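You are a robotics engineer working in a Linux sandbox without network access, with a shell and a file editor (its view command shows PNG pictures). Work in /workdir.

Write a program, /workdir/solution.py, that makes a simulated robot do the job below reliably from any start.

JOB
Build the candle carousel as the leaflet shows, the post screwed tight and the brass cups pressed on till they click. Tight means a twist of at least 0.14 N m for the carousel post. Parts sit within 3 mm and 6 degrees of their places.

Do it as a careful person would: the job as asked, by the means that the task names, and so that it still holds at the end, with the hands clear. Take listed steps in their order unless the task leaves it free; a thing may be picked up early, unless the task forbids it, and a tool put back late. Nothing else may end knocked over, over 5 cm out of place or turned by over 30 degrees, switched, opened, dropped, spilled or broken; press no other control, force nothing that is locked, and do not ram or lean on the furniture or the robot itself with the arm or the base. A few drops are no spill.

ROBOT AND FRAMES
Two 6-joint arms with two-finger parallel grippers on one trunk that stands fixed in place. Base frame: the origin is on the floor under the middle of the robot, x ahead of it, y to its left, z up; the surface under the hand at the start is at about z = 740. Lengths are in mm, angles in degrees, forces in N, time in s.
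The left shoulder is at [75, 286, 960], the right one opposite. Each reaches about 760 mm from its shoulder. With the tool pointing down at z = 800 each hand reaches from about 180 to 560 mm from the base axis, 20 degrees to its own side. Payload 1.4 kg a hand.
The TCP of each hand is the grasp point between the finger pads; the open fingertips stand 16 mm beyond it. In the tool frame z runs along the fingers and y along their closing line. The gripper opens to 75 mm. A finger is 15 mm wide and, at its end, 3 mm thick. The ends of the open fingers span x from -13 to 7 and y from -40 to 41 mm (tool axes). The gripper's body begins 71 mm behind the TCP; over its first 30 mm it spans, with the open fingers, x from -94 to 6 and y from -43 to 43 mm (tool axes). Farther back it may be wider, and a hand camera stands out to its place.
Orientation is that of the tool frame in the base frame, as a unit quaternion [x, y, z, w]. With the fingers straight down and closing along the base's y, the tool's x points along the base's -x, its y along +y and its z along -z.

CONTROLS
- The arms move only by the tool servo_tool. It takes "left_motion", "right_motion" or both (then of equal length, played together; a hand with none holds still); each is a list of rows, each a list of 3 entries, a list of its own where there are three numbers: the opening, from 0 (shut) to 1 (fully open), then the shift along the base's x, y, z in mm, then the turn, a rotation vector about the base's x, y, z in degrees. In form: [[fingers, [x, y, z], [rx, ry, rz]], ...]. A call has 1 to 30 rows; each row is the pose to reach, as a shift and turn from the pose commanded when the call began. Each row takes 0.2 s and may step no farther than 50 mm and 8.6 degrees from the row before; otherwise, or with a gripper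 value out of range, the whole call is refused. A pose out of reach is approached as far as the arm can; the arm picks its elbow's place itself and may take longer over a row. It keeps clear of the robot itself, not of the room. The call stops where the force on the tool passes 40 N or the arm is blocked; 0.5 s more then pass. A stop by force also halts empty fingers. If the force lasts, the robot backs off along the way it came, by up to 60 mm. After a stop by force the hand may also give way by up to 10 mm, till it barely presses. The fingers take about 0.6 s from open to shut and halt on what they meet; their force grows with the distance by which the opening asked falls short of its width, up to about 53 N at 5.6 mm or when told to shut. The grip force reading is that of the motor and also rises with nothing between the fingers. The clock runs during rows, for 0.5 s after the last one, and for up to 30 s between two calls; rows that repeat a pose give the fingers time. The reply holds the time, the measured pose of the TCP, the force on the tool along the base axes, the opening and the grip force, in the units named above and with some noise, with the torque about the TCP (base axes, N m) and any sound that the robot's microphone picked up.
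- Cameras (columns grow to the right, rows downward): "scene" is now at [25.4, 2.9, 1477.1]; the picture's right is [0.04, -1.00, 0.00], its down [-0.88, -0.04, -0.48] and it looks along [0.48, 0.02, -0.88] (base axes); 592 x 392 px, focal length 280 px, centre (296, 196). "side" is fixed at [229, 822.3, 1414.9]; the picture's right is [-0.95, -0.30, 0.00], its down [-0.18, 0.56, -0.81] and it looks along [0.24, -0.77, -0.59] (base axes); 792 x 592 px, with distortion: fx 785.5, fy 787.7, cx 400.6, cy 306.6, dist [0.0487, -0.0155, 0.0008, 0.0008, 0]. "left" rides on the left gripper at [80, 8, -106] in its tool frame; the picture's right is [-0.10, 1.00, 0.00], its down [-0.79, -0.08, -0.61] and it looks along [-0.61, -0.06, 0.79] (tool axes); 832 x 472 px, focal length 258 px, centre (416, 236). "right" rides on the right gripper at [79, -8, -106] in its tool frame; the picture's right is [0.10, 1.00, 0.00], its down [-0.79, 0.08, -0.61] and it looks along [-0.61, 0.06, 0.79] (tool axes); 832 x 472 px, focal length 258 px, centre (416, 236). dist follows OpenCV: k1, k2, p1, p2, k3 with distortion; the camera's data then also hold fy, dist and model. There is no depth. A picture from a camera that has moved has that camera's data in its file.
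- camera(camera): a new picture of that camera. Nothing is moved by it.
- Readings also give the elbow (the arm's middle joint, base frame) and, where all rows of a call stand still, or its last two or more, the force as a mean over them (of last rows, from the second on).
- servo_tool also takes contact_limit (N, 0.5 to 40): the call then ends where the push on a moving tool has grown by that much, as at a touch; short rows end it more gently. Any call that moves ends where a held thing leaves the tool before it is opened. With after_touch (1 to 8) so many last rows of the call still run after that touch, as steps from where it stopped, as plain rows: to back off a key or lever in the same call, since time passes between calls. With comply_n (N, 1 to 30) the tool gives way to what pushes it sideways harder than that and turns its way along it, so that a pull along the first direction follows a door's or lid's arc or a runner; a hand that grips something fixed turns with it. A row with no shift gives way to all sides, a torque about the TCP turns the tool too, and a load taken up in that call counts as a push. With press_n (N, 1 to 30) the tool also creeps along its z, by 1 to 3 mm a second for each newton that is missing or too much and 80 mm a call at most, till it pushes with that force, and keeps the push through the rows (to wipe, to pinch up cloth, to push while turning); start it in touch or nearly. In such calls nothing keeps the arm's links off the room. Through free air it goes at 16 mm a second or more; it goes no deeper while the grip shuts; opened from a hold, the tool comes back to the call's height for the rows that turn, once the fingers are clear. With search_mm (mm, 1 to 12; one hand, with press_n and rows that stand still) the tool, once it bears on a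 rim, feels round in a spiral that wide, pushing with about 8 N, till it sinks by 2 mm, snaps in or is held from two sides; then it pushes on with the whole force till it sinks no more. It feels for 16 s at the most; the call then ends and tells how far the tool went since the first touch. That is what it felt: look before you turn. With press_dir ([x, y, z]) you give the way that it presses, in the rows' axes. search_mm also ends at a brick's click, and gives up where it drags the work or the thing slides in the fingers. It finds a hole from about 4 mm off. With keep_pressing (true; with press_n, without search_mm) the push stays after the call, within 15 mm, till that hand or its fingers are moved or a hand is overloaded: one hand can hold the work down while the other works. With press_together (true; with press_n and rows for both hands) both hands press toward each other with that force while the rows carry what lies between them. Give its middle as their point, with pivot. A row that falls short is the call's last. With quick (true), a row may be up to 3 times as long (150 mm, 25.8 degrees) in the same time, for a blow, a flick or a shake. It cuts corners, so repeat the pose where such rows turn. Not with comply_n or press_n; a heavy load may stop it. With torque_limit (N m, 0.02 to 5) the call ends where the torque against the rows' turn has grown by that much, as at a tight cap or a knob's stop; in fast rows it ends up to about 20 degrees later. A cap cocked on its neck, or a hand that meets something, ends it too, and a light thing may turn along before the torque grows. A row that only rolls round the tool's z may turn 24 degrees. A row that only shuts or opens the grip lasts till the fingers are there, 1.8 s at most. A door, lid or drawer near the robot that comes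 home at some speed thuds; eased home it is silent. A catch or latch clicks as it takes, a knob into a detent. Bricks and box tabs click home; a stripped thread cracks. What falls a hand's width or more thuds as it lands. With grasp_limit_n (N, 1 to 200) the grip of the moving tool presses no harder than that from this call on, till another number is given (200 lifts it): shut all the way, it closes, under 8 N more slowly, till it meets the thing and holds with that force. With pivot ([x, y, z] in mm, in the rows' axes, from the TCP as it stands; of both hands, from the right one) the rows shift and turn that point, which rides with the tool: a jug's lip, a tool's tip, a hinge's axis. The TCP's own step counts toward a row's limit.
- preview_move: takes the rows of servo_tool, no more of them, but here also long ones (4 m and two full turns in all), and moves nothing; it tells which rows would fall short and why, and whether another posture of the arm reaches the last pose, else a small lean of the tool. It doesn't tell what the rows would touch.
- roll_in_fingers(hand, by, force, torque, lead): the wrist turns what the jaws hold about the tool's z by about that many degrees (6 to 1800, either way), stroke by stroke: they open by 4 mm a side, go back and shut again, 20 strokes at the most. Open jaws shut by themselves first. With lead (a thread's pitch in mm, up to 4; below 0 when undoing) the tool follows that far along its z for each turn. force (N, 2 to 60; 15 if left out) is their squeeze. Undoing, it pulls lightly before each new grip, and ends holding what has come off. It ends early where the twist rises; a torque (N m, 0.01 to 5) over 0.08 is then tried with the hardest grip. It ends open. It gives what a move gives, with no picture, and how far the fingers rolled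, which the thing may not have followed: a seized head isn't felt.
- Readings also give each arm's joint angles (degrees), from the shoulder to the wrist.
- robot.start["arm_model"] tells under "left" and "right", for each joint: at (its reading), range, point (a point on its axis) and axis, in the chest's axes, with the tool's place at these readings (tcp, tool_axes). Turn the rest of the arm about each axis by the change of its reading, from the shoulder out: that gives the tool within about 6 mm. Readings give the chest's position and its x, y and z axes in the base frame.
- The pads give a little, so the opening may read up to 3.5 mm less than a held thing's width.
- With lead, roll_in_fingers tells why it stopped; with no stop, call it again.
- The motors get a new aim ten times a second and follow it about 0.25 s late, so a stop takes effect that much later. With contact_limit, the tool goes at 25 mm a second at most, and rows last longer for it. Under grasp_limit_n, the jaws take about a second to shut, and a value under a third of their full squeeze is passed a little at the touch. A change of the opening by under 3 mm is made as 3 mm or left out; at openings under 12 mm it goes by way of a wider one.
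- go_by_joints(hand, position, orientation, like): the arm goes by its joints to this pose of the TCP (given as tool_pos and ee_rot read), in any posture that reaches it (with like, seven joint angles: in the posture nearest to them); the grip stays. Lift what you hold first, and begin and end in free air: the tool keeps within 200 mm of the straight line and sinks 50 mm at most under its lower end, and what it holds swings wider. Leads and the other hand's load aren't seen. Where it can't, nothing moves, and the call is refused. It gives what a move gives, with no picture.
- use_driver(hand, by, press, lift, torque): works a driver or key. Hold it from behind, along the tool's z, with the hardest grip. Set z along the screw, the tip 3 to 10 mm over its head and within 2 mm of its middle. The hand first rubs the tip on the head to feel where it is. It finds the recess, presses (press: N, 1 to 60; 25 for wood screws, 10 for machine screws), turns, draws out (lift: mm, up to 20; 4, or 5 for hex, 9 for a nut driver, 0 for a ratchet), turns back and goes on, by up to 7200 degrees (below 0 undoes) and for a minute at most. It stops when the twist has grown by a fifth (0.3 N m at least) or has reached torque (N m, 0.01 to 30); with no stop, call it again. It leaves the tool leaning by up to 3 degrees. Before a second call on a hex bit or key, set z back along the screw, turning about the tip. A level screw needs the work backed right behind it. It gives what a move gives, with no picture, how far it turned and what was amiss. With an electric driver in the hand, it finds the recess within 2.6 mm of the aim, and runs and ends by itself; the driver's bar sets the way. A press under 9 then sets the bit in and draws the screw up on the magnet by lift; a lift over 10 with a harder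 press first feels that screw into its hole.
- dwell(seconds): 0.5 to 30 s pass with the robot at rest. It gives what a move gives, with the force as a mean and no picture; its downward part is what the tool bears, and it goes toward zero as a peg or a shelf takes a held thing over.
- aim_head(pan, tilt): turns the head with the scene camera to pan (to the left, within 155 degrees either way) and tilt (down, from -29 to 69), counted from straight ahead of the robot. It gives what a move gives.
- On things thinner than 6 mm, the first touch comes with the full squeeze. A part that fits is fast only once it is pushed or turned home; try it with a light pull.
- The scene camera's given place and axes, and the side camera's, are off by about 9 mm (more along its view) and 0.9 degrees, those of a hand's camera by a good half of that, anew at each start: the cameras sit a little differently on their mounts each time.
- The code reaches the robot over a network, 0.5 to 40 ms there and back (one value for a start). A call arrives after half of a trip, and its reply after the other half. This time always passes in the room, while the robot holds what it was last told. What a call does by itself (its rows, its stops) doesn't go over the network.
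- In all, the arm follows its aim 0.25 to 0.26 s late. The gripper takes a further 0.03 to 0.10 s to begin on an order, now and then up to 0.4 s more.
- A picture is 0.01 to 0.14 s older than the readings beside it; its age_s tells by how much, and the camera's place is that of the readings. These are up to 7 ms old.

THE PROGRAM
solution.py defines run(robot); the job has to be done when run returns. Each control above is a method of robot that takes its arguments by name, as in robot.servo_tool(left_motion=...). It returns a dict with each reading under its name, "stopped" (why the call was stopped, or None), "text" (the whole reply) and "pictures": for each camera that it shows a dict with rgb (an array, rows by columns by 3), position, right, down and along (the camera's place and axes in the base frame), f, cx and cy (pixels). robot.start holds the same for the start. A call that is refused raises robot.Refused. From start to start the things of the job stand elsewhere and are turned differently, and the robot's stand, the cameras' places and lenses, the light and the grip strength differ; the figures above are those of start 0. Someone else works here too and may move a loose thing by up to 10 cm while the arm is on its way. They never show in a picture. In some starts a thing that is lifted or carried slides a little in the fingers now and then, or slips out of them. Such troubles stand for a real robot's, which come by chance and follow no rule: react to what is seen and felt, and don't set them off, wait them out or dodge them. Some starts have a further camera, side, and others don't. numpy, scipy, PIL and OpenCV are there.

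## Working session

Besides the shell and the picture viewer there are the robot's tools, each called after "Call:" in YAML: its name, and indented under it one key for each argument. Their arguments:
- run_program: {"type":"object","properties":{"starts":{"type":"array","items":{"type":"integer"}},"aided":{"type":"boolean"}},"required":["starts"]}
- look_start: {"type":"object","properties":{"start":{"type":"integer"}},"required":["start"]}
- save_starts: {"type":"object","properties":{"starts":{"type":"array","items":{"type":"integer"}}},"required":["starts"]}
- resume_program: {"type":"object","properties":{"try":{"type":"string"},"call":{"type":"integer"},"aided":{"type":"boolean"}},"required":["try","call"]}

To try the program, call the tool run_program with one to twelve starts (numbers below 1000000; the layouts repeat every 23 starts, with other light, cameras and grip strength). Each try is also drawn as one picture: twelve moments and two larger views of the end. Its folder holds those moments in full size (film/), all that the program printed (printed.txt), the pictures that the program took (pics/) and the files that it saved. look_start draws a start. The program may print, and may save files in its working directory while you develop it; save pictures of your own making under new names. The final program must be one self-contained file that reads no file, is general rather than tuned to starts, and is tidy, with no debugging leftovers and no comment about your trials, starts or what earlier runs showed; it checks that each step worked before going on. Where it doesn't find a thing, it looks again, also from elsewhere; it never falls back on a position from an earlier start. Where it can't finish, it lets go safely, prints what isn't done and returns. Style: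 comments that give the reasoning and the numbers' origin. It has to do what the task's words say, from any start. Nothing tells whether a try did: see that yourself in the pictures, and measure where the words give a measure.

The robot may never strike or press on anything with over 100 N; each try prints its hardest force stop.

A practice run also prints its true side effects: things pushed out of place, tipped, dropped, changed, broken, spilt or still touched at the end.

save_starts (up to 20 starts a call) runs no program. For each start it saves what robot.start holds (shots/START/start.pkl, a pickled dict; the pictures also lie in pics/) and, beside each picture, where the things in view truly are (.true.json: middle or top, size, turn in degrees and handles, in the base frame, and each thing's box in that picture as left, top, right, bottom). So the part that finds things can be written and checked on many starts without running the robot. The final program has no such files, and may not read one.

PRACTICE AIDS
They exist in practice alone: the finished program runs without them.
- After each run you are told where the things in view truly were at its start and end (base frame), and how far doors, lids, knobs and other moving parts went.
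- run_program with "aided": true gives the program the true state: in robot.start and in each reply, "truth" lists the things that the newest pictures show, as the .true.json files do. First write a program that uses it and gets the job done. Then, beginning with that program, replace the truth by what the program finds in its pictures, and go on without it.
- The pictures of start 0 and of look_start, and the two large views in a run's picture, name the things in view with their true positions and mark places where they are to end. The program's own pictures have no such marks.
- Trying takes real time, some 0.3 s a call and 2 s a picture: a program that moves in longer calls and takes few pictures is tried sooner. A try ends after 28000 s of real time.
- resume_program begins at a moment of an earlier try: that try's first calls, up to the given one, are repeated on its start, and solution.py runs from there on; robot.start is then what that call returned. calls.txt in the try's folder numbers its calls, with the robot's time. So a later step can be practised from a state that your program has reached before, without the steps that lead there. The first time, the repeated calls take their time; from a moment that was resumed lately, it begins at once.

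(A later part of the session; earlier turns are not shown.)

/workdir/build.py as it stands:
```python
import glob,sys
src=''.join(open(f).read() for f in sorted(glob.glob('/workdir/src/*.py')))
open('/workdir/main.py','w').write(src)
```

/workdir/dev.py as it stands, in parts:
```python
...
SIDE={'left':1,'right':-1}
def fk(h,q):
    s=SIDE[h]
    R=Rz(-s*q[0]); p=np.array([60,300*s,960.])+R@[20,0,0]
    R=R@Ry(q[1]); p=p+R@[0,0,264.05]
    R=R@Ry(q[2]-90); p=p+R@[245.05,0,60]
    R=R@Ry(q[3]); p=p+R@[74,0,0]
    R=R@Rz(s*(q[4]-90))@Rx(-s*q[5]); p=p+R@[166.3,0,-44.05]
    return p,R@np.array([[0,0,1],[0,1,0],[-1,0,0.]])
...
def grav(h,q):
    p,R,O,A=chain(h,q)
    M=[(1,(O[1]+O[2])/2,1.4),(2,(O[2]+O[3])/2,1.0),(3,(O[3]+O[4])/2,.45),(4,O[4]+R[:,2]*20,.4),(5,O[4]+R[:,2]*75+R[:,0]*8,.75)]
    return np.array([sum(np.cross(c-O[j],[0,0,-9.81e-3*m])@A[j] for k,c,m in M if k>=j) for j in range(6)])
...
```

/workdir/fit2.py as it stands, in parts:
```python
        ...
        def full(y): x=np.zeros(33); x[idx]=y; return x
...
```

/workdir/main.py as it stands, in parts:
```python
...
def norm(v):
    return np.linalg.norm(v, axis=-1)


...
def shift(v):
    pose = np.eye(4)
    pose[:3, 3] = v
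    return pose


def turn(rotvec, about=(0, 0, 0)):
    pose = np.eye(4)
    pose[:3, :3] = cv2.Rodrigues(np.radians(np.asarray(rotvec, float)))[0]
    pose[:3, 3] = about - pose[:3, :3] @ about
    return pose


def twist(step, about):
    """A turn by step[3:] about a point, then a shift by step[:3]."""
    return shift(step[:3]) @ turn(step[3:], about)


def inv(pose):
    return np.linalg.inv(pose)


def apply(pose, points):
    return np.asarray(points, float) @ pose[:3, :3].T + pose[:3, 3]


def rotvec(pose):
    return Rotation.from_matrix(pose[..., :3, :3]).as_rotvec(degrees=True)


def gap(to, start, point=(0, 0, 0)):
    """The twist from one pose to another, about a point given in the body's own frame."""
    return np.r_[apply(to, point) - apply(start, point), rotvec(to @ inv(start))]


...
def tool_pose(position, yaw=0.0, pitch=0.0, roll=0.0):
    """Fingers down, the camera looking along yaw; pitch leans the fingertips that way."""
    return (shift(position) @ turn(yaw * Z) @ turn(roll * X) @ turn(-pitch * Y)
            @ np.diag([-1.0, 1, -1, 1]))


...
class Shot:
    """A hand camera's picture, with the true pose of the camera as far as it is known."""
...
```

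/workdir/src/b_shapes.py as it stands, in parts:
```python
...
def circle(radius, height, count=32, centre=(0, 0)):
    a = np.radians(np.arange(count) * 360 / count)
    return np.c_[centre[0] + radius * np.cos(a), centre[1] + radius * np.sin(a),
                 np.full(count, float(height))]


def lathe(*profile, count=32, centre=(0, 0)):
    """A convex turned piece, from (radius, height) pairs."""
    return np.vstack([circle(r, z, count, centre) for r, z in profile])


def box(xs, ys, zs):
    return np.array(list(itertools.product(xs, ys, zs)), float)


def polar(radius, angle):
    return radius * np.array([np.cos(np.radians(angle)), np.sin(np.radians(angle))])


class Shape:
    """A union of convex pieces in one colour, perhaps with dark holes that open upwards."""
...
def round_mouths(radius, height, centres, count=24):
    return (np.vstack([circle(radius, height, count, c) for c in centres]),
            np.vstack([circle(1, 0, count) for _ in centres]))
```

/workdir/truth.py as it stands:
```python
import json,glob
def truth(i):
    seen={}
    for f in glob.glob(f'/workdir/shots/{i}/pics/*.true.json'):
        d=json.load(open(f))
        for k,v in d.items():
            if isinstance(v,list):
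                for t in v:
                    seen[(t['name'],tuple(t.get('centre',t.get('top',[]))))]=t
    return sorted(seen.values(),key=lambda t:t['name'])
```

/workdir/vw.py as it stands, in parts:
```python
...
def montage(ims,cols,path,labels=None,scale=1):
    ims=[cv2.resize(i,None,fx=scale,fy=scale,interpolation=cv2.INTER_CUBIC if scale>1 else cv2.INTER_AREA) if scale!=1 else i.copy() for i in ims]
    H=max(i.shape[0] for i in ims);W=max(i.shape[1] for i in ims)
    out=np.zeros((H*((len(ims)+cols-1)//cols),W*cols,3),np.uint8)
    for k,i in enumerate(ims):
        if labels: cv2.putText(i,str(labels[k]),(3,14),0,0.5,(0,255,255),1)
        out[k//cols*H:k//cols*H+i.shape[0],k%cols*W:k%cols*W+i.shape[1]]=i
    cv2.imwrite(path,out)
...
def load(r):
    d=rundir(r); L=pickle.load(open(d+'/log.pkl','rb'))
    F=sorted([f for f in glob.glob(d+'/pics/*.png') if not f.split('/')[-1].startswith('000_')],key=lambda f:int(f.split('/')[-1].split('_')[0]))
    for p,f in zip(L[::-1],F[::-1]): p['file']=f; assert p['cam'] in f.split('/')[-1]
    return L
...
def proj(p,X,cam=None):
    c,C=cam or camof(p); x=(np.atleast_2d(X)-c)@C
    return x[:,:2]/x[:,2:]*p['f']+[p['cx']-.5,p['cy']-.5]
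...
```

View /workdir/v/a.png

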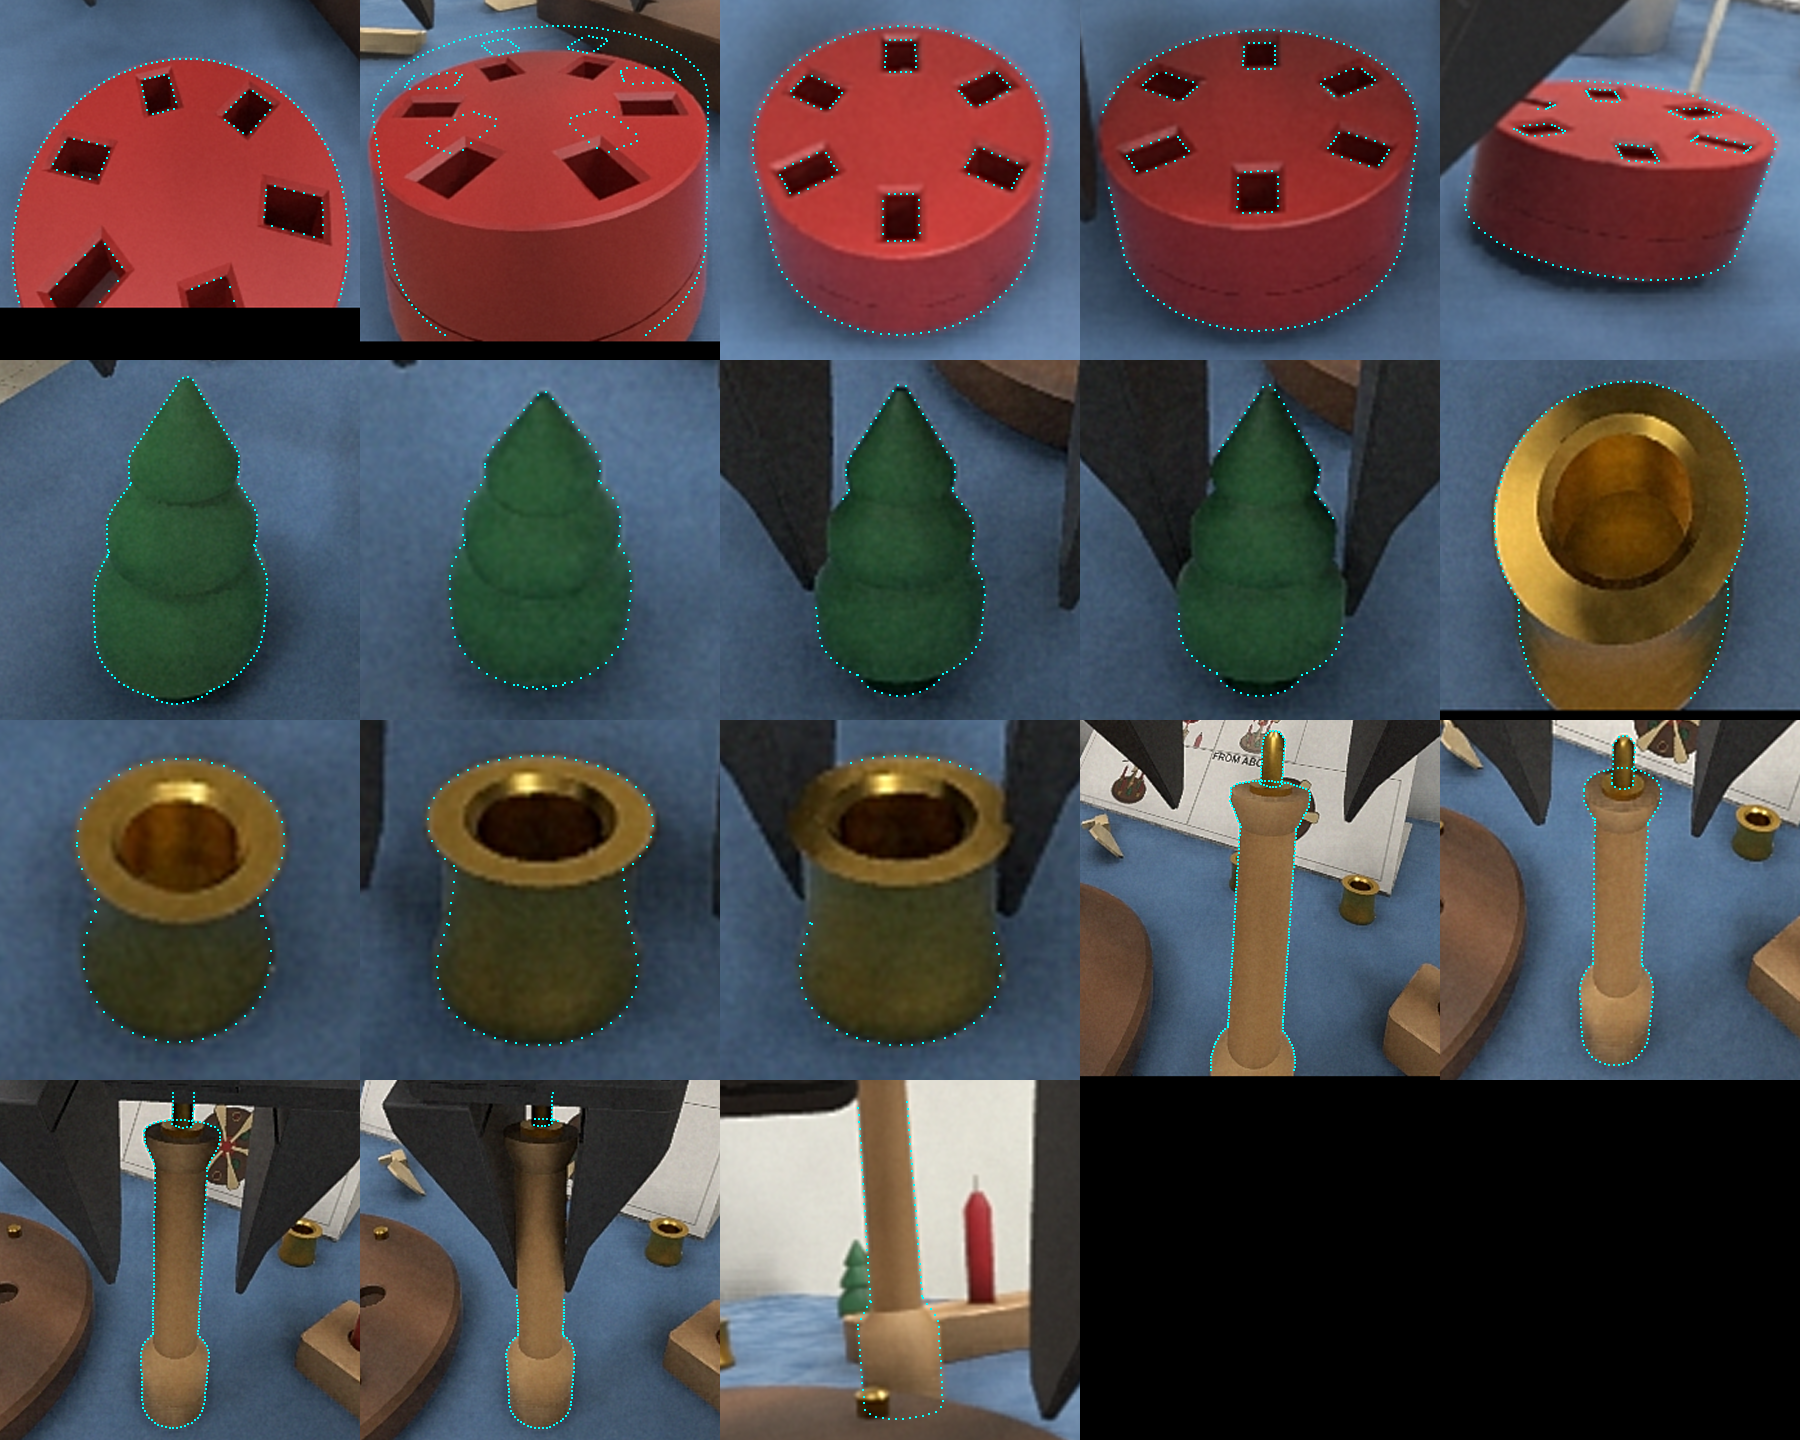

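```bash
cd /workdir; export OMP_NUM_THREADS=1; python - <<'E'
import truth,pickle,numpy as np
for i in range(23):
    T=truth.truth(i); b=[t for t in T if 'base' in t['name']][0]; s=pickle.load(open(f'shots/{i}/start.pkl','rb'))
    print(i,b['centre'],b['yaw'],'L',s['left_tool_pos'],'R',s['right_tool_pos'],s['head pan, tilt'],s['chest position'])
p=s['pictures']['left']; print({k:v for k,v in p.items() if k!='rgb'}); print(s.keys())
E
head -c 1500 runs/005_start0/calls.txt; cat runs/005_start0/printed.txt | head -30
```

```text
0 [450.0, -5.0, 757.0] -90.0 L [263.2, 74.4, 997.9] R [340.8, -199.9, 961.9] [2.3, 61.1] [0.1, 0.0, 959.8]
1 [450.0, -5.0, 757.0] -90.0 L [259.1, 88.6, 1023.2] R [306.0, -132.9, 962.1] [4.5, 60.2] [0.1, 0.1, 960.1]
2 [454.0, -101.0, 757.0] -92.0 L [271.0, 39.8, 1002.5] R [321.2, -229.1, 961.6] [-20.9, 54.4] [-0.3, -0.0, 960.0]
3 [384.0, -41.0, 757.0] -90.0 L [273.5, 8.2, 962.4] R [329.7, -276.1, 962.1] [-2.3, 63.5] [0.0, -0.1, 960.0]
4 [477.0, 55.0, 757.0] -89.0 L [256.9, 96.4, 1010.3] R [270.9, -452.9, 960.7] [9.5, 58.9] [-0.2, -0.0, 959.9]
5 [463.0, 3.0, 757.0] -89.0 L [282.6, 431.5, 960.7] R [314.0, -239.5, 1010.8] [4.2, 61.3] [0.1, -0.1, 960.2]
6 [472.0, -97.0, 757.0] -88.0 L [271.7, 30.6, 994.8] R [340.3, -259.7, 961.9] [-4.8, 61.4] [-0.0, 0.0, 959.9]
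7 [459.0, 27.0, 757.0] -93.0 L [267.2, 55.0, 962.2] R [361.4, -245.8, 961.7] [-2.8, 59.7] [-0.1, -0.1, 959.8]
8 [452.0, -99.0, 757.0] -90.0 L [299.6, 400.2, 961.3] R [308.6, -244.3, 1021.0] [-19.9, 56.4] [0.0, -0.1, 960.0]
9 [435.0, -3.0, 757.0] -89.0 L [292.0, 411.6, 959.3] R [324.2, -225.0, 1002.7] [-4.1, 58.4] [0.0, -0.0, 960.0]
10 [450.0, 95.0, 757.0] -90.0 L [341.4, 195.8, 962.1] R [286.1, -431.3, 959.5] [20.5, 58.0] [-0.0, 0.1, 960.0]
11 [500.0, -55.0, 757.0] -90.0 L [271.1, 37.2, 962.5] R [340.1, -281.1, 962.1] [-3.0, 57.6] [0.0, -0.1, 959.9]
12 [451.0, 151.0, 757.0] -90.0 L [349.6, 183.2, 961.5] R [272.1, -448.0, 959.9] [27.7, 64.5] [-0.1, -0.1, 960.1]
13 [450.0, -105.0, 757.0] -90.0 L [303.3, 388.7, 988.7] R [327.7, -343.7, 962.2] [-2.9, 59.6] [-0.1, -0.0, 959.9]
14 [443.0, 47.0, 757.0] -89.0 L [319.7, 90.9, 961.5] R [300.1, -146.0, 1013.7] [-5.0, 58.9] [-0.0, 0.1, 959.9]
15 [402.0, -39.0, 757.0] -90.0 L [272.2, 31.0, 962.4] R [325.4, -222.9, 962.2] [-2.2, 62.1] [0.0, 0.1, 960.0]
16 [450.0, -105.0, 757.0] -90.0 L [291.6, 414.6, 959.5] R [333.0, -212.4, 962.0] [-9.4, 63.7] [0.0, -0.1, 960.0]
17 [500.0, 45.0, 757.0] -90.0 L [320.4, 89.7, 962.7] R [253.6, -472.3, 960.8] [-3.7, 56.9] [0.1, 0.1, 959.9]
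18 [450.0, -5.0, 757.0] -90.0 L [271.3, 33.5, 962.7] R [310.1, -245.1, 1008.5] [-12.6, 61.9] [0.1, 0.2, 960.2]
19 [280.0, 38.0, 757.0] 91.0 L [265.0, 66.6, 963.4] R [302.1, -142.3, 962.9] [7.5, 62.4] [-0.1, -0.2, 959.9]
20 [402.0, -45.0, 757.0] -93.0 L [264.1, 65.9, 1011.4] R [327.8, -218.6, 961.9] [-3.4, 61.0] [-0.1, -0.0, 960.1]
21 [500.0, 45.0, 757.0] -90.0 L [310.1, 123.0, 962.2] R [353.6, -177.6, 961.6] [8.2, 59.5] [-0.1, 0.1, 960.1]
22 [410.0, -27.0, 757.0] -92.0 L [290.5, 416.9, 961.5] R [222.9, -500.6, 1006.1] [-1.6, 53.1] [0.1, -0.2, 959.8]
{'position': array([ 211.2,  423.2, 1067.6]), 'right': array([0.0976, 0.9951, 0.0113]), 'down': array([ 0.7872, -0.0842,  0.6109]), 'along': array([ 0.6089, -0.0507, -0.7916]), 'f': 257.8, 'cx': 416.0, 'cy': 236.0, 'age_s': 0.051}
dict_keys(['stopped', 'text', 'clock', 'left_tool_pos', 'left_ee_rot', 'left_contact_force', 'left_moment', 'left_gripper_width', 'left_gripper_force', 'left_joint angles', 'left_elbow', 'right_tool_pos', 'right_ee_rot', 'right_contact_force', 'right_moment', 'right_gripper_width', 'right_gripper_force', 'right_joint angles', 'right_elbow', 'chest position', 'chest axes', 'head pan, tilt', 'pictures', 'arm_model'])
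1 2.4 s servo_tool
2 4.1 s servo_tool
3 7.3 s servo_tool
4 8.4 s servo_tool
5 9.2 s servo_tool
6 9.2 s camera
7 10.3 s servo_tool
8 12.5 s servo_tool
9 13.7 s servo_tool
10 14.4 s servo_tool
11 14.4 s camera
12 15.6 s servo_tool
13 18.0 s servo_tool
14 19.1 s servo_tool
15 19.9 s servo_tool
16 19.9 s camera
17 21.2 s servo_tool
18 23.2 s servo_tool
19 24.3 s servo_tool
20 25.1 s servo_tool
21 25.1 s camera
22 26.2 s servo_tool
23 29.0 s servo_tool
24 30.5 s servo_tool
25 31.2 s servo_tool
26 31.2 s camera
27 32.4 s servo_tool
28 33.8 s servo_tool
29 34.9 s servo_tool
30 35.6 s servo_tool
31 35.6 s camera
32 36.8 s servo_tool
33 38.1 s servo_tool
34 39.5 s servo_tool
35 40.2 s servo_tool
36 40.3 s camera
37 41.4 s servo_tool
38 43.6 s servo_tool
39 44.9 s servo_tool
40 45.6 s servo_tool
41 45.6 s camera
42 47.0 s servo_tool
43 48.1 s servo_tool
44 49.8 s servo_tool
45 50.7 s servo_tool
46 50.7 s camera
47 52.1 s servo_tool
48 53.0 s servo_tool
49 54.4 s servo_tool
50 55.1 s servo_tool
51 55.1 s camera
52 56.5 s servo_tool
53 59.0 s servo_tool
54 60.4 s servo_tool
55 60.4 s camera
56 61.3 s servo_tool
57 62.1 s servo_tool
58 62.1 s camera
59 65.0 s servo_tool
60 65.0 s camera
61 66.6 s servo_tool
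62 68.7 s servo_tool
63 68.7 s camera
64 71.2 s servo_tool
65 73.1 s servo_tool
66 75.2 s servo_tool
67 75.2 s camera
68 75.3 s camera
69 77.4 s servo_tool
70 79.4 s servo_tool
71 81.3 s servo_tool
72 82.6 s servo_tool
73 83.3 s servo_tool
74 84.1 s servo_tool
75 85.2 s servo_tool
76 8vane [273.26 188.8  765.79] [301.02 303.01 828.04]
vane [334.64 204.9  765.79] [249.6  286.05 828.04]
vane [347.65 276.52 765.79] [242.31 224.36 828.04]
vane [301.34 312.43 765.79] [283.65 196.23 828.04]
vane [362.12 243.35 738.66] [282.12 250.85 844.66]
STOP stopped in row 4 (left hand): the force on the tool passed its limit at 40 N (the readings are from after the stop); the commanded pose is now the measured one
hub [493.96 312.83 763.54] [385.52 339.57 835.79]
hub [475.1  307.95 768.92] [355.14 359.59 794.16]
STOP stopped in row 3 (left hand): the force on the tool passed its limit at 40 N (the readings are from after the stop); the commanded pose is now the measured one
base [491.08  16.97 769.48] [415.62 118.57 810.43]
base [455.29  -7.13 766.88] [353.58  73.25 796.66]
base [424.33 -58.08 766.82] [330.01  30.86 796.59]
59 hub left 65.0 [425.4, 328.3, 759.5] F [1.8, 0.8, 0.0] M [-0.02, 0.02, 0.0] w 55.4 15.4 None
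show [ 479.53  -66.2  1005.66]
70 hub left 79.4 [401.2, 56.6, 962.7] F [-1.7, 1.2, -2.0] M [0.0, -0.02, -0.01] w 55.4 16.2 None
tree [282.8  -54.89 781.55] [ 312.12 -178.    822.49]
cup [ 378.46 -111.61  757.96] [ 329.25 -211.86  830.21]
posttop [ 537.32 -125.01  854.35] [ 418.27 -176.32  884.13]
99 cup right 111.1 [355.6, -170.8, 760.2] F [-0.8, 0.0, 0.5] M [0.0, -0.03, -0.01] w 22.9 16.2 None
show [ 479.53   66.2  1005.66]
110 cup right 124.0 [400.1, -56.5, 960.3] F [-2.6, -3.4, -2.1] M [0.02, -0.06, -0.01] w 22.9 15.6 None
123 tree right 137.4 [302.5, -100.1, 764.7] F [-0.5, -0.1, 0.8] M [0.0, 0.01, -0.04] w 27.0 12.8 None
show [ 479.53   66.2  1005.66]
134 tree right 149.8 [400.8, -55.5, 960.7] F [1.9, 1.5, -0.3] M [-0.02, 0.03, 0.02] w 27.0 12.6 None
147 post right 164.0 [498.2, -137.4, 819.1] F [-2.7, -1.1, 0.1] M [-0.02, 0.0, -0.03] w 16.0 15.8 None
show [ 479.53   66.2  1005.66]
158 post right 176.5 [400.5, -56.4, 960.1] F [-4.0, -1.9, -2.3] M [0.02, -0.02, -0.03] w 16.0 15.9 None
171 candle right 189.4 [532.4, -291.3, 797.9] F [-1.1, 0.9, -1.1] M [0.0, 0.0, 0.05] w 13.3 6.3 None
show [ 479.53   66.2  1005.66]
182 candle right 202.7 [399.2, -55.5, 960.3] F [2.5, 1.0, 0.3] M [0.0, 0.03, 0.04] w 13.3 7.0 None
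```

View /workdir/v/scene0.png

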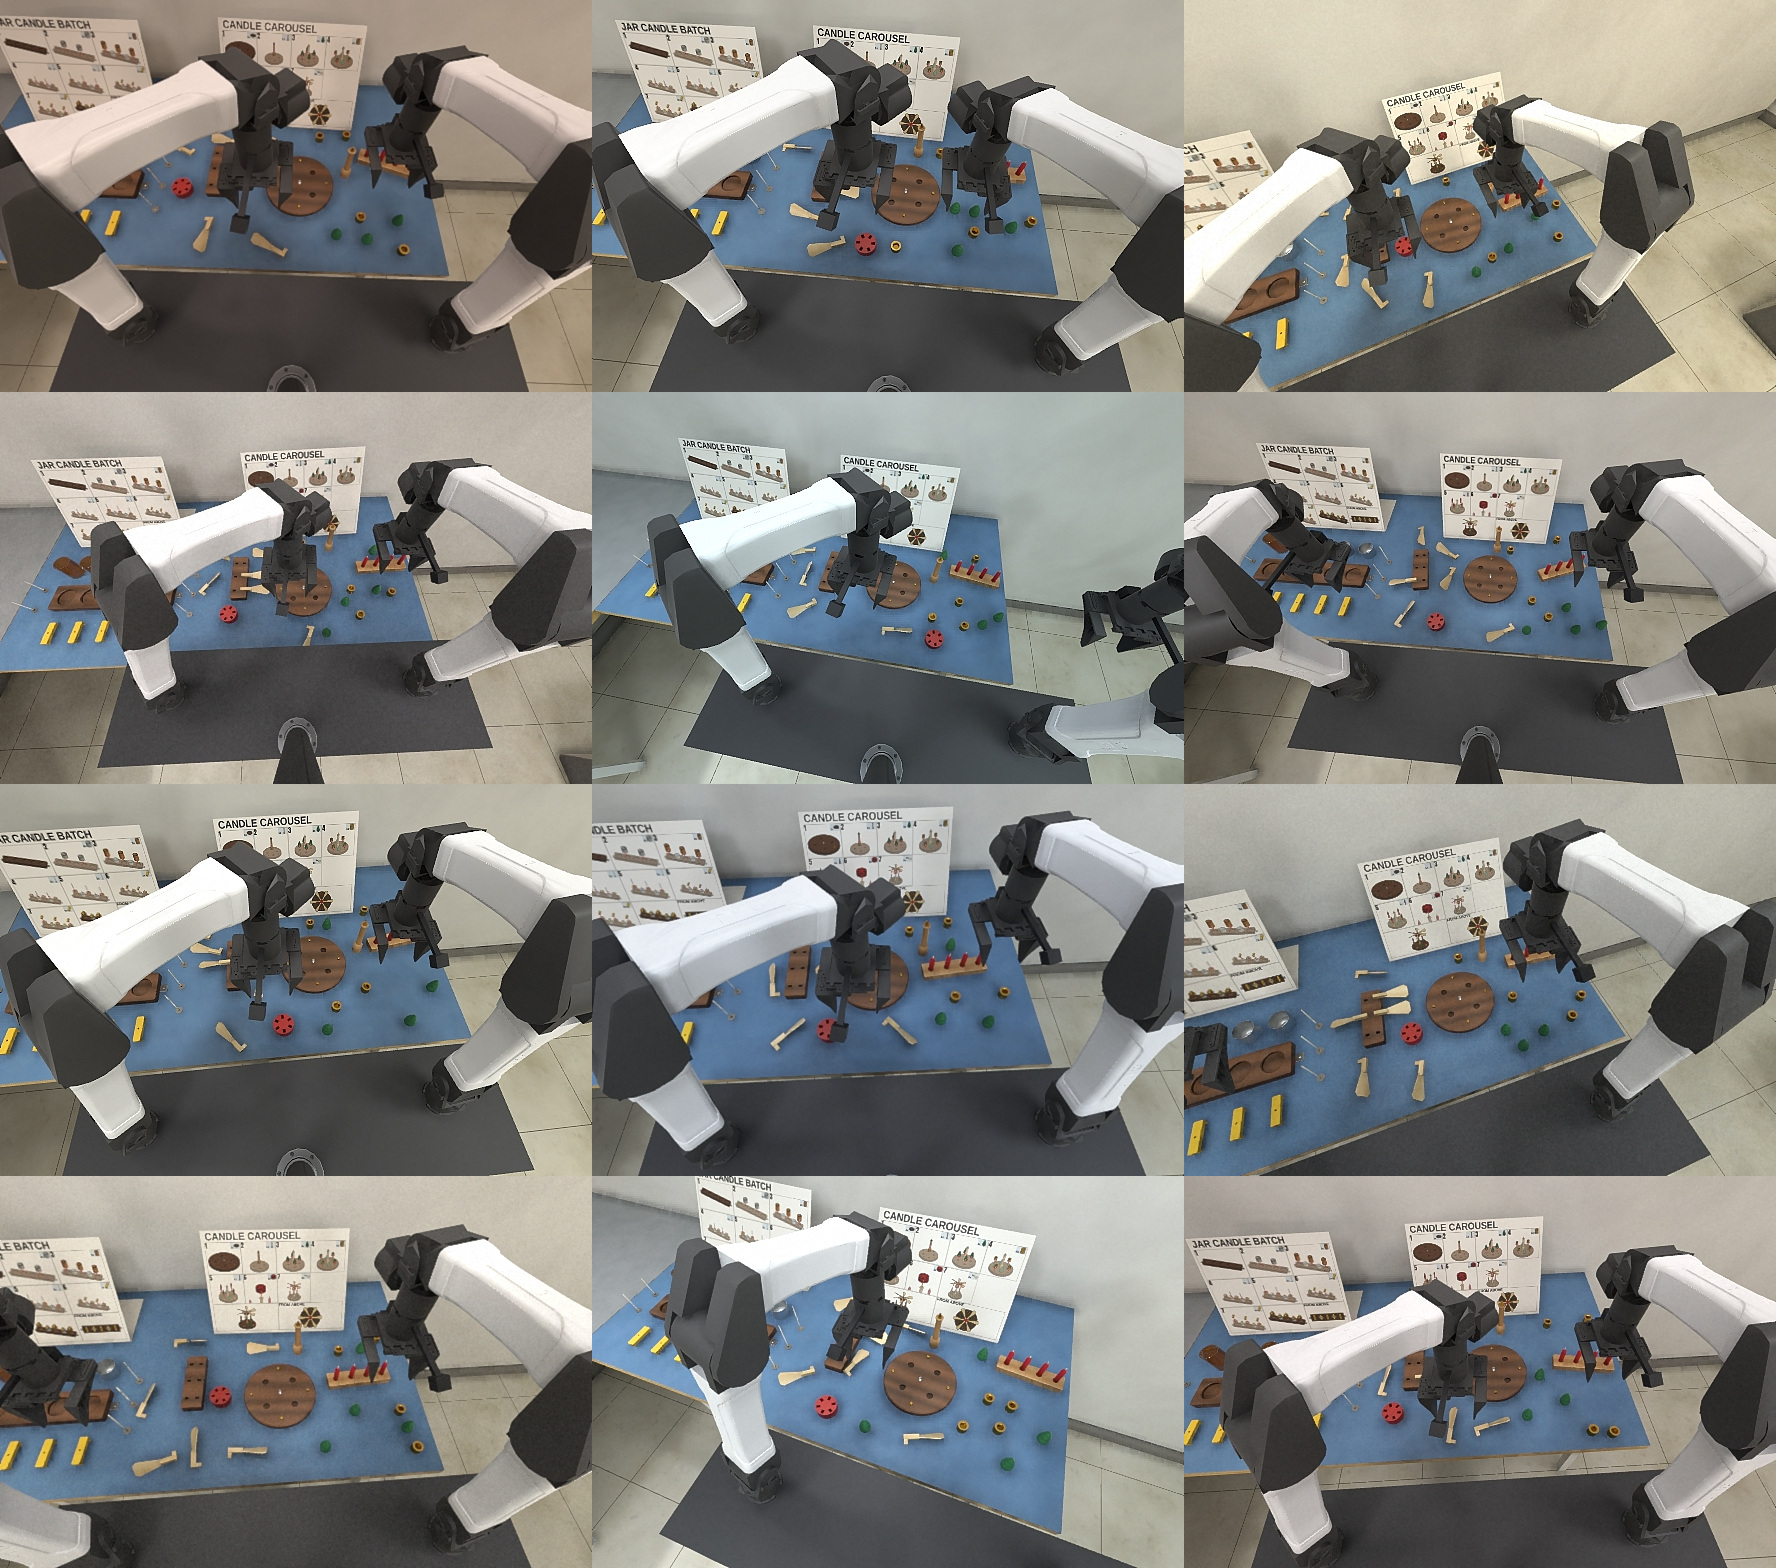

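```bash
cd /workdir; export OMP_NUM_THREADS=1; cat > t.py <<'E'
import pickle,numpy as np,cv2,vw
ims=[]
for i in (0,3,19):
    s=pickle.load(open(f'shots/{i}/start.pkl','rb'))
    for c in ('scene','side'):
        p=s['pictures'][c]; im=np.ascontiguousarray(p['rgb'][...,::-1])
        for z,col in ((893,(0,255,0)),(760,(0,0,255))):
            for x in (100,140,180):
                P=np.c_[np.full(19,x),np.linspace(-450,450,19),np.full(19,z)]
                for u in vw.proj(p,P): cv2.circle(im,tuple(np.int32(u)),1,col,-1)
        ims.append(cv2.resize(im,(790,int(790*im.shape[0]/im.shape[1]))))
vw.montage(ims[:4],2,'v/a.png')
E
python t.py
```

```text
(no output)
```

View /workdir/v/a.png

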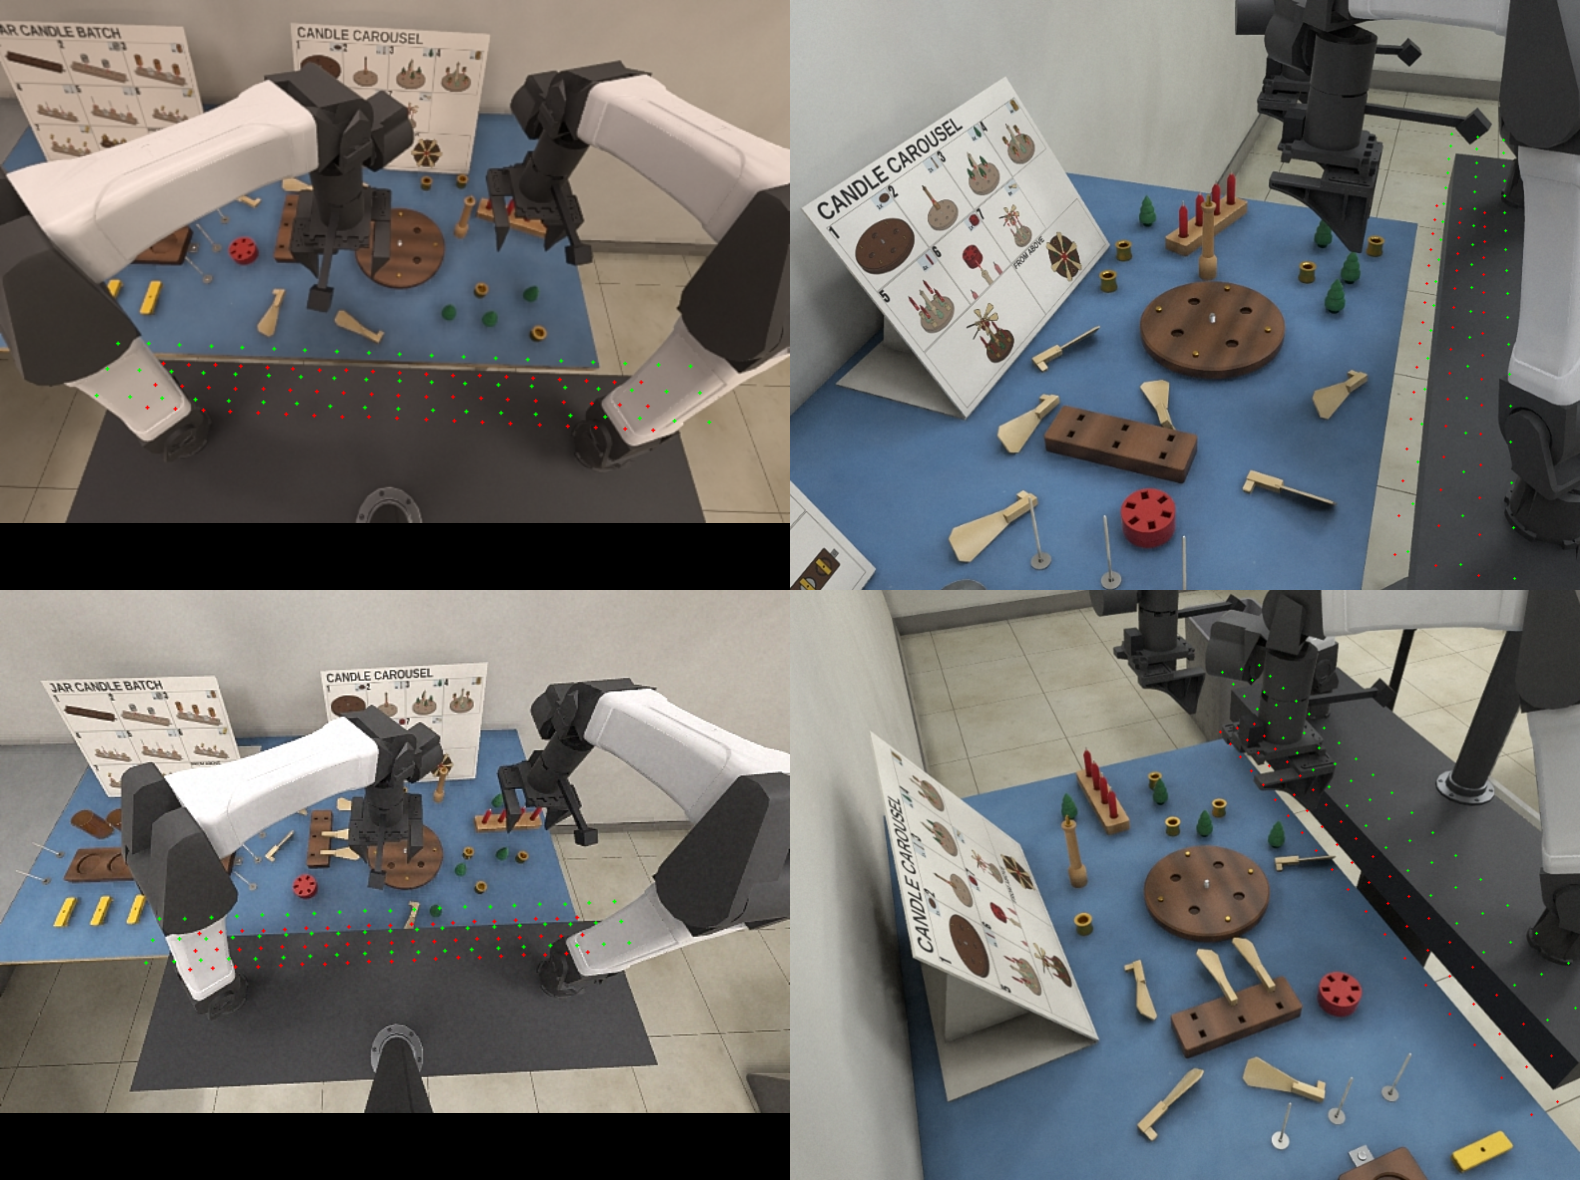

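```bash
cd /workdir; export OMP_NUM_THREADS=1; cat >> src/b_shapes.py <<'E'


def slot_mouths(x0, x1, y, height, poses):
    t, one = np.linspace(0.15, 0.85, 5), np.ones(5)
    points = np.vstack([np.c_[x0 + (x1 - x0) * t, s * y * one, height * one] for s in (-1, 1)]
                       + [np.c_[x * one, y * (2 * t - 1), height * one] for x in (x0, x1)])
    outward = np.repeat([-Y, Y, -X, X], 5, axis=0)
    return (np.vstack([apply(pose, points) for pose in poses]),
            np.vstack([outward @ pose[:3, :3].T for pose in poses]))


def bevelled(xs, ys, zs, bevel=0.6):
    inner = [np.add(span, (bevel, -bevel)) for span in (xs, ys, zs)]
    return np.vstack([box(xs, *inner[1:]), box(inner[0], ys, inner[2]), box(*inner[:2], zs)])


def fingers(width):
    """Both fingers in the tool frame. A station is z, near x, far x and thickness."""
    stations = [(16, 6.5, -3.9, 2.8), (12, 5.6, -7.9, 3.4), (0, 6.8, -18.2, 5.4),
                (-12, 6.8, -25.4, 7.8), (-30, 6.8, -33.3, 15.4), (-55, 6.8, -52, 25.8)]
    pieces = []
    for side in (-1, 1):
        rings = [np.array([[near, 0, z], [far, 0, z], [near, t, z], [far, min(t, 3 + t / 5), z]])
                 * [1, side, 1] + side * width / 2 * Y for z, near, far, t in stations]
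        pieces += [np.vstack(rings[a:b]) for a, b in ((0, 3), (2, 4), (3, 5), (4, 6))]
    return Shape("dark", pieces)


HOLES = [polar(54, 45 + 90 * k) for k in range(4)]
PINS = [polar(78, 90 * k) for k in range(4)]
BASE = Shape("brown", [lathe((98, 0), (100, 2.2), (100, 17), (97, 20), count=96)],
             round_mouths(8.4, 19, HOLES))
POST = Shape("beech", [lathe((13, 0), (14, 1), (14, 31), (9, 39)), lathe((9, 39), (7.9, 113.5)),
                       lathe((7.9, 113.5), (10.9, 120.5), (10.9, 123.5))])
TREE = Shape("green", [lathe((7, 0), (8, 1), (8, 10.5)),
                       lathe((14.5, 10.5), (14.5, 18.3), (10.7, 27.7)),
                       lathe((12, 27.7), (12, 31.2), (6.6, 40.1)),
                       lathe((8.5, 40.1), (8.5, 42.5), (0.8, 56))])
CUP = Shape("brass", [lathe((11.7, 0), (12.4, 0.7), (12.4, 2.6), (10.8, 9)),
                      lathe((10.8, 9), (9.6, 20.7)), lathe((9.6, 20.7), (12.7, 23.4), (12.7, 24.4))])
CANDLE = Shape("red", [lathe((6.3, 0), (7, 0.7), (7, 60), (3, 70))])
SLOTS = [turn(60 * k * Z) for k in range(6)]
HUB = Shape("red", [lathe((16, 0), (28, 5), (28, 30.3), (27.3, 31), count=64)],
            slot_mouths(14.8, 24.15, 3.15, 29.9, SLOTS))
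# A vane's origin is where the tenon leaves the bar; x runs out to the blade, the tenon along -z.
VANE = Shape("birch", [
    bevelled((-5.5, 34.3), (-5, 5), (0, 12)),
    np.vstack([box((-4.5, 4.5), (-3, 3), (1, -12)), box((-3.5, 3.5), (-2, 2), (-13,))]),
    apply(shift(6 * Z) @ turn(30 * X), np.vstack([
        box((x,), (-half, half), (-1.2, 1.2)) for x, half in ((28, 7), (85.6, 19), (94.5, 12))]))])
E
cat > src/d_arm.py <<'E'


# ---------------------------------------------------------------------------------------------
# Arms. Link lengths and joint ranges are those of robot.start["arm_model"]; a posture is the
# six joints that move. `side` is 1 for the left arm and -1 for the right.
# ---------------------------------------------------------------------------------------------

LINKS = np.array([[60, 0, 960], [20, 0, 0], [0, 0, 264.05], [245.05, 0, 60], [74, 0, 0],
                  [0, 0, 0]])
WRIST = np.array([-44.05, 0, -166.3])  # where the last two axes cross, in the tool frame
FLANGE = shift([166.3, 0, -44.05]) @ turn(90 * Y)
LOWEST = np.array([-148, -88, 20, -88, 2, -118.0])  # the elbow is straight at 13.8
HIGHEST = np.array([173, 118, 175, 88, 178, 118.0])
PLATFORM = np.array([160.0, 893.0])  # front edge (x) and top (z) of the slab that bears the arms


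def joint_axes(side):
    return np.array([-side * Z, Y, Y, Y, side * Z, -side * X])


def link_poses(side, postures):
    """The poses of the six links and of the tool, for one posture or an array of them."""
    angles = np.asarray(postures, float) - [0, 0, 90, 0, 90, 0]
    pose, poses = shift(300 * side * Y), []
    for k, axis in enumerate(joint_axes(side)):
        step = np.broadcast_to(shift(LINKS[k]), angles.shape[:-1] + (4, 4)).copy()
        step[..., :3, :3] = Rotation.from_rotvec(angles[..., k, None] * axis,
                                                 degrees=True).as_matrix()
        pose = pose @ step
        poses.append(pose)
    return np.stack(poses + [pose @ FLANGE], axis=-3)


def forward(side, postures):
    return link_poses(side, postures)[..., 6, :, :]


def inverse(side, poses):
    """The elbow-up posture for each tool pose, and the degrees left to the nearest joint stop."""
    upper, lower = LINKS[2, 2], norm(LINKS[3])
    bend = np.arctan2(LINKS[3, 2], LINKS[3, 0])
    wrist = poses[..., :3, :3] @ WRIST + poses[..., :3, 3] - LINKS[0] - 300 * side * Y
    bearing = np.arctan2(wrist[..., 1], wrist[..., 0])
    cos, sin = np.cos(bearing), np.sin(bearing)
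    ahead = cos[..., None] * poses[..., 0, :3] + sin[..., None] * poses[..., 1, :3]
    across = cos[..., None] * poses[..., 1, :3] - sin[..., None] * poses[..., 0, :3]
    dip = np.arctan2(-poses[..., 2, 2], ahead[..., 2])
    out = norm(wrist[..., :2]) - LINKS[1, 0] - LINKS[4, 0] * np.cos(dip)
    up = wrist[..., 2] + LINKS[4, 0] * np.sin(dip)
    elbow = np.arccos(np.clip((out**2 + up**2 - upper**2 - lower**2) / (2 * upper * lower), -1, 1))
    shoulder = np.arctan2(out, up) - np.arctan2(lower * np.sin(elbow), upper + lower * np.cos(elbow))
    postures = np.degrees(np.stack([
        -side * bearing, shoulder, elbow + bend, dip - shoulder - elbow - bend + np.pi / 2,
        np.pi / 2 + side * np.arcsin(np.clip(across[..., 2], -1, 1)),
        -side * np.arctan2(across[..., 0], across[..., 1])], axis=-1))
    return postures, np.minimum(postures - LOWEST, HIGHEST - postures).min(-1)


def gravity_torques(side, postures):
    """N m on each joint, from rough masses (kg) at the middles of the links."""
    links = link_poses(side, postures)
    at = links[..., :3, 3]
    masses = [(1.4, (at[..., 1, :] + at[..., 2, :]) / 2), (1.0, (at[..., 2, :] + at[..., 3, :]) / 2),
              (0.45, (at[..., 3, :] + at[..., 4, :]) / 2),
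              (0.4, (links[..., 6, :, :] @ [-44, 0, -146, 1])[..., :3]),
              (0.75, (links[..., 6, :, :] @ [-36, 0, -91, 1])[..., :3])]
    return np.stack([
        sum((np.cross(centre - at[..., k, :], -9.81e-3 * mass * Z)
             * (links[..., k, :3, :3] @ axis)).sum(-1) for mass, centre in masses[max(k - 1, 0):])
        for k, axis in enumerate(joint_axes(side))], axis=-1)


def camera_pose(picture):
    pose = shift(picture["position"])
    u, _, v = np.linalg.svd(np.c_[picture["right"], picture["down"], picture["along"]])
    pose[:3, :3] = u @ v
    return pose


class Arm:
    """One arm. Callers speak of true poses; readings and commands are converted here."""

    # What separates the readings from the truth: six joint offsets, then each joint's sag in
    # degrees per N m. These are the sigmas of both, before calibration.
    DOUBT = np.array([2.5, 2.5, 2.5, 2.5, 2.5, 2.5, 0.01, 0.05, 0.07, 0.3, 0.4, 0.01])
    TYPICAL = np.array([0, 0, 0, 0, 0, 0, 0, 0.03, 0.05, 0.4, 0.6, 0])

    def __init__(self, robot, name):
        self.robot, self.name = robot, name
        self.side = 1 if name == "left" else -1
        self.errors = self.TYPICAL.copy()
        self.opening = 75.0
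        self.note(robot.start)
        self.aim = self.reading
        self.given_mount = inv(self.reading) @ camera_pose(robot.start["pictures"][name])
        self.mount = self.given_mount

    def note(self, reply):
        self.reply = reply
        self.reading = shift(reply[self.name + "_tool_pos"])
        self.reading[:3, :3] = Rotation.from_quat(reply[self.name + "_ee_rot"]).as_matrix()
        self.width = reply[self.name + "_gripper_width"]
        self.force = np.array(reply[self.name + "_contact_force"])
        self.moment = np.array(reply[self.name + "_moment"])

    def error(self, postures, errors=None):
        errors = self.errors if errors is None else errors
        return errors[:6] + errors[6:] * gravity_torques(self.side, postures)

    def true(self, readings, errors=None):
        postures = inverse(self.side, readings)[0]
        return forward(self.side, postures + self.error(postures, errors))

    @property
    def pose(self):
        return self.true(self.reading)

    @property
    def posture(self):
        return inverse(self.side, self.pose)[0]

    def look(self):
        picture = self.robot.camera(camera=self.name)["pictures"][self.name]
        self.reading = camera_pose(picture) @ inv(self.given_mount)
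        shot = Shot(picture, self.pose @ self.mount)
        shot.arm, shot.reading, shot.width = self, self.reading, self.width
        return shot

    def send(self, aims, **options):
        """Commands rows of poses as the motors read them; returns why it stopped, if it did."""
        for first in range(0, len(aims), 30):
            batch = aims[first:first + 30]
            rows = [[self.opening / 75, *gap(aim, self.aim).reshape(2, 3).tolist()]
                    for aim in batch]
            self.note(self.robot.servo_tool(**{self.name + "_motion": rows}, **options))
            self.aim = self.reading if self.reply["stopped"] else batch[-1]
            if self.reply["stopped"]:
                return self.reply["stopped"]
        return None

    def follow(self, postures, pace=40.0, **options):
        """Goes through true postures, at up to `pace` mm and 8 degrees a row."""
        postures = np.atleast_2d(postures)
        postures = postures - self.error(postures - self.error(postures))
        corners = np.vstack([inverse(self.side, self.aim)[0], postures])
        fine = np.vstack([np.linspace(a, b, int(np.abs(b - a).max() * 2) + 2)[:-1]
                          for a, b in zip(corners, corners[1:])] + [corners[-1]])
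        poses = forward(self.side, fine)
        rows = np.r_[0, np.cumsum(np.maximum(
            norm(np.diff(poses[:, :3, 3], axis=0)) / pace,
            norm(rotvec(poses[1:] @ inv(poses[:-1]))) / 8))]
        marks = np.linspace(0, rows[-1], int(rows[-1]) + 2)[1:]
        return self.send(forward(self.side, np.column_stack(
            [np.interp(marks, rows, joint) for joint in fine.T])), **options)

    def line(self, goal, start=None, point=(0, 0, 0)):
        """Postures along a straight way to a tool pose, with the least room to a joint stop."""
        start = self.pose if start is None else start
        step = gap(goal, start, point)
        count = int(max(norm(step[:3]) / 10, norm(step[3:]) / 4)) + 1
        postures, room = inverse(self.side, np.array([
            twist(step * k / count, apply(start, point)) @ start for k in range(1, count + 1)]))
        return postures, room.min()

    def move(self, goal, pace=20.0, **options):
        return self.follow(self.line(goal)[0], pace, **options)
E
python build.py; cat > t.py <<'E'
from main import *
import dev,time
np.set_printoptions(precision=2,suppress=True,linewidth=170)
r=np.random.default_rng(0)
for h,s in dev.SIDE.items():
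    Q=r.uniform([-40,0,30,-50,30,-110],[90,80,130,80,150,110],(200,6)); P=forward(s,Q)
    print(max(np.abs(dev.fk(h,q)[0]-p[:3,3]).max()+np.abs(dev.fk(h,q)[1]-p[:3,:3]).max() for q,p in zip(Q,P)), np.median(np.abs(inverse(s,P)[0]-Q).max(1)),(np.abs(inverse(s,P)[0]-Q).max(1)>1e-3).sum(), gravity_torques(s,Q[0]),dev.grav(h,Q[0]))
    t=time.time(); forward(s,Q[0]); print(time.time()-t); t=time.time(); gravity_torques(s,Q[0]); print(time.time()-t)
    for v in [((260,420,980),0,-10),((260,200,980),0,-10),((280,0,980),-20,-5),((470,120,940),-20,10),((500,350,940),0,10),((430,400,940),-80,0),((400,60,940),50,0)]:
        print(v,inverse(s,tool_pose(np.multiply(v[0],[1,s,1]),v[1]*s,v[2])))
E
python t.py
```

```text
6.245004513516506e-17 3.197442310920451e-14 0 [ 0.    6.83  3.68  0.21  0.34 -0.01] [ 0.    6.82  3.68  0.21  0.33 -0.01]
0.00017523765563964844
0.0008306503295898438
((260, 420, 980), 0, -10) (array([-23.79,   8.13,  98.41,  82.63,  94.02, -23.46]), np.float64(5.368499692799645))
((260, 200, 980), 0, -10) (array([ 20.17,   6.56, 100.19,  82.64,  86.57,  19.89]), np.float64(5.356419033343556))
((280, 0, 980), -20, -5) (array([49.34, 37.07, 56.42, 90.86, 87.55, 29.24]), np.float64(-2.864528113381553))
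((470, 120, 940), -20, 10) (array([23.59, 42.66, 54.24, 73.12, 90.62,  3.53]), np.float64(14.880316652386952))
((500, 350, 940), 0, 10) (array([-6.28, 41.06, 56.96, 72.04, 88.91, -6.18]), np.float64(15.963253907977915))
((430, 400, 940), -80, 0) (array([ -8.53,  24.7 ,  83.51,  71.79,  90.  , -88.53]), np.float64(16.2113462354328))
((400, 60, 940), 50, 0) (array([29.25, 34.58, 68.52, 76.9 , 90.  , 79.25]), np.float64(11.099964969795636))
6.245004513516506e-17 3.530509218307998e-14 0 [ 0.   10.33  6.06  1.38 -0.   -0.03] [ 0.   10.32  6.06  1.38 -0.   -0.03]
0.00017070770263671875
0.0008113384246826172
((260, 420, 980), 0, -10) (array([-23.79,   8.13,  98.41,  82.63,  94.02, -23.46]), np.float64(5.368499692799645))
((260, 200, 980), 0, -10) (array([ 20.17,   6.56, 100.19,  82.64,  86.57,  19.89]), np.float64(5.356419033343556))
((280, 0, 980), -20, -5) (array([49.34, 37.07, 56.42, 90.86, 87.55, 29.24]), np.float64(-2.864528113381553))
((470, 120, 940), -20, 10) (array([23.59, 42.66, 54.24, 73.12, 90.62,  3.53]), np.float64(14.880316652386952))
((500, 350, 940), 0, 10) (array([-6.28, 41.06, 56.96, 72.04, 88.91, -6.18]), np.float64(15.963253907977915))
((430, 400, 940), -80, 0) (array([ -8.53,  24.7 ,  83.51,  71.79,  90.  , -88.53]), np.float64(16.2113462354328))
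((400, 60, 940), 50, 0) (array([29.25, 34.58, 68.52, 76.9 , 90.  , 79.25]), np.float64(11.099964969795636))
```

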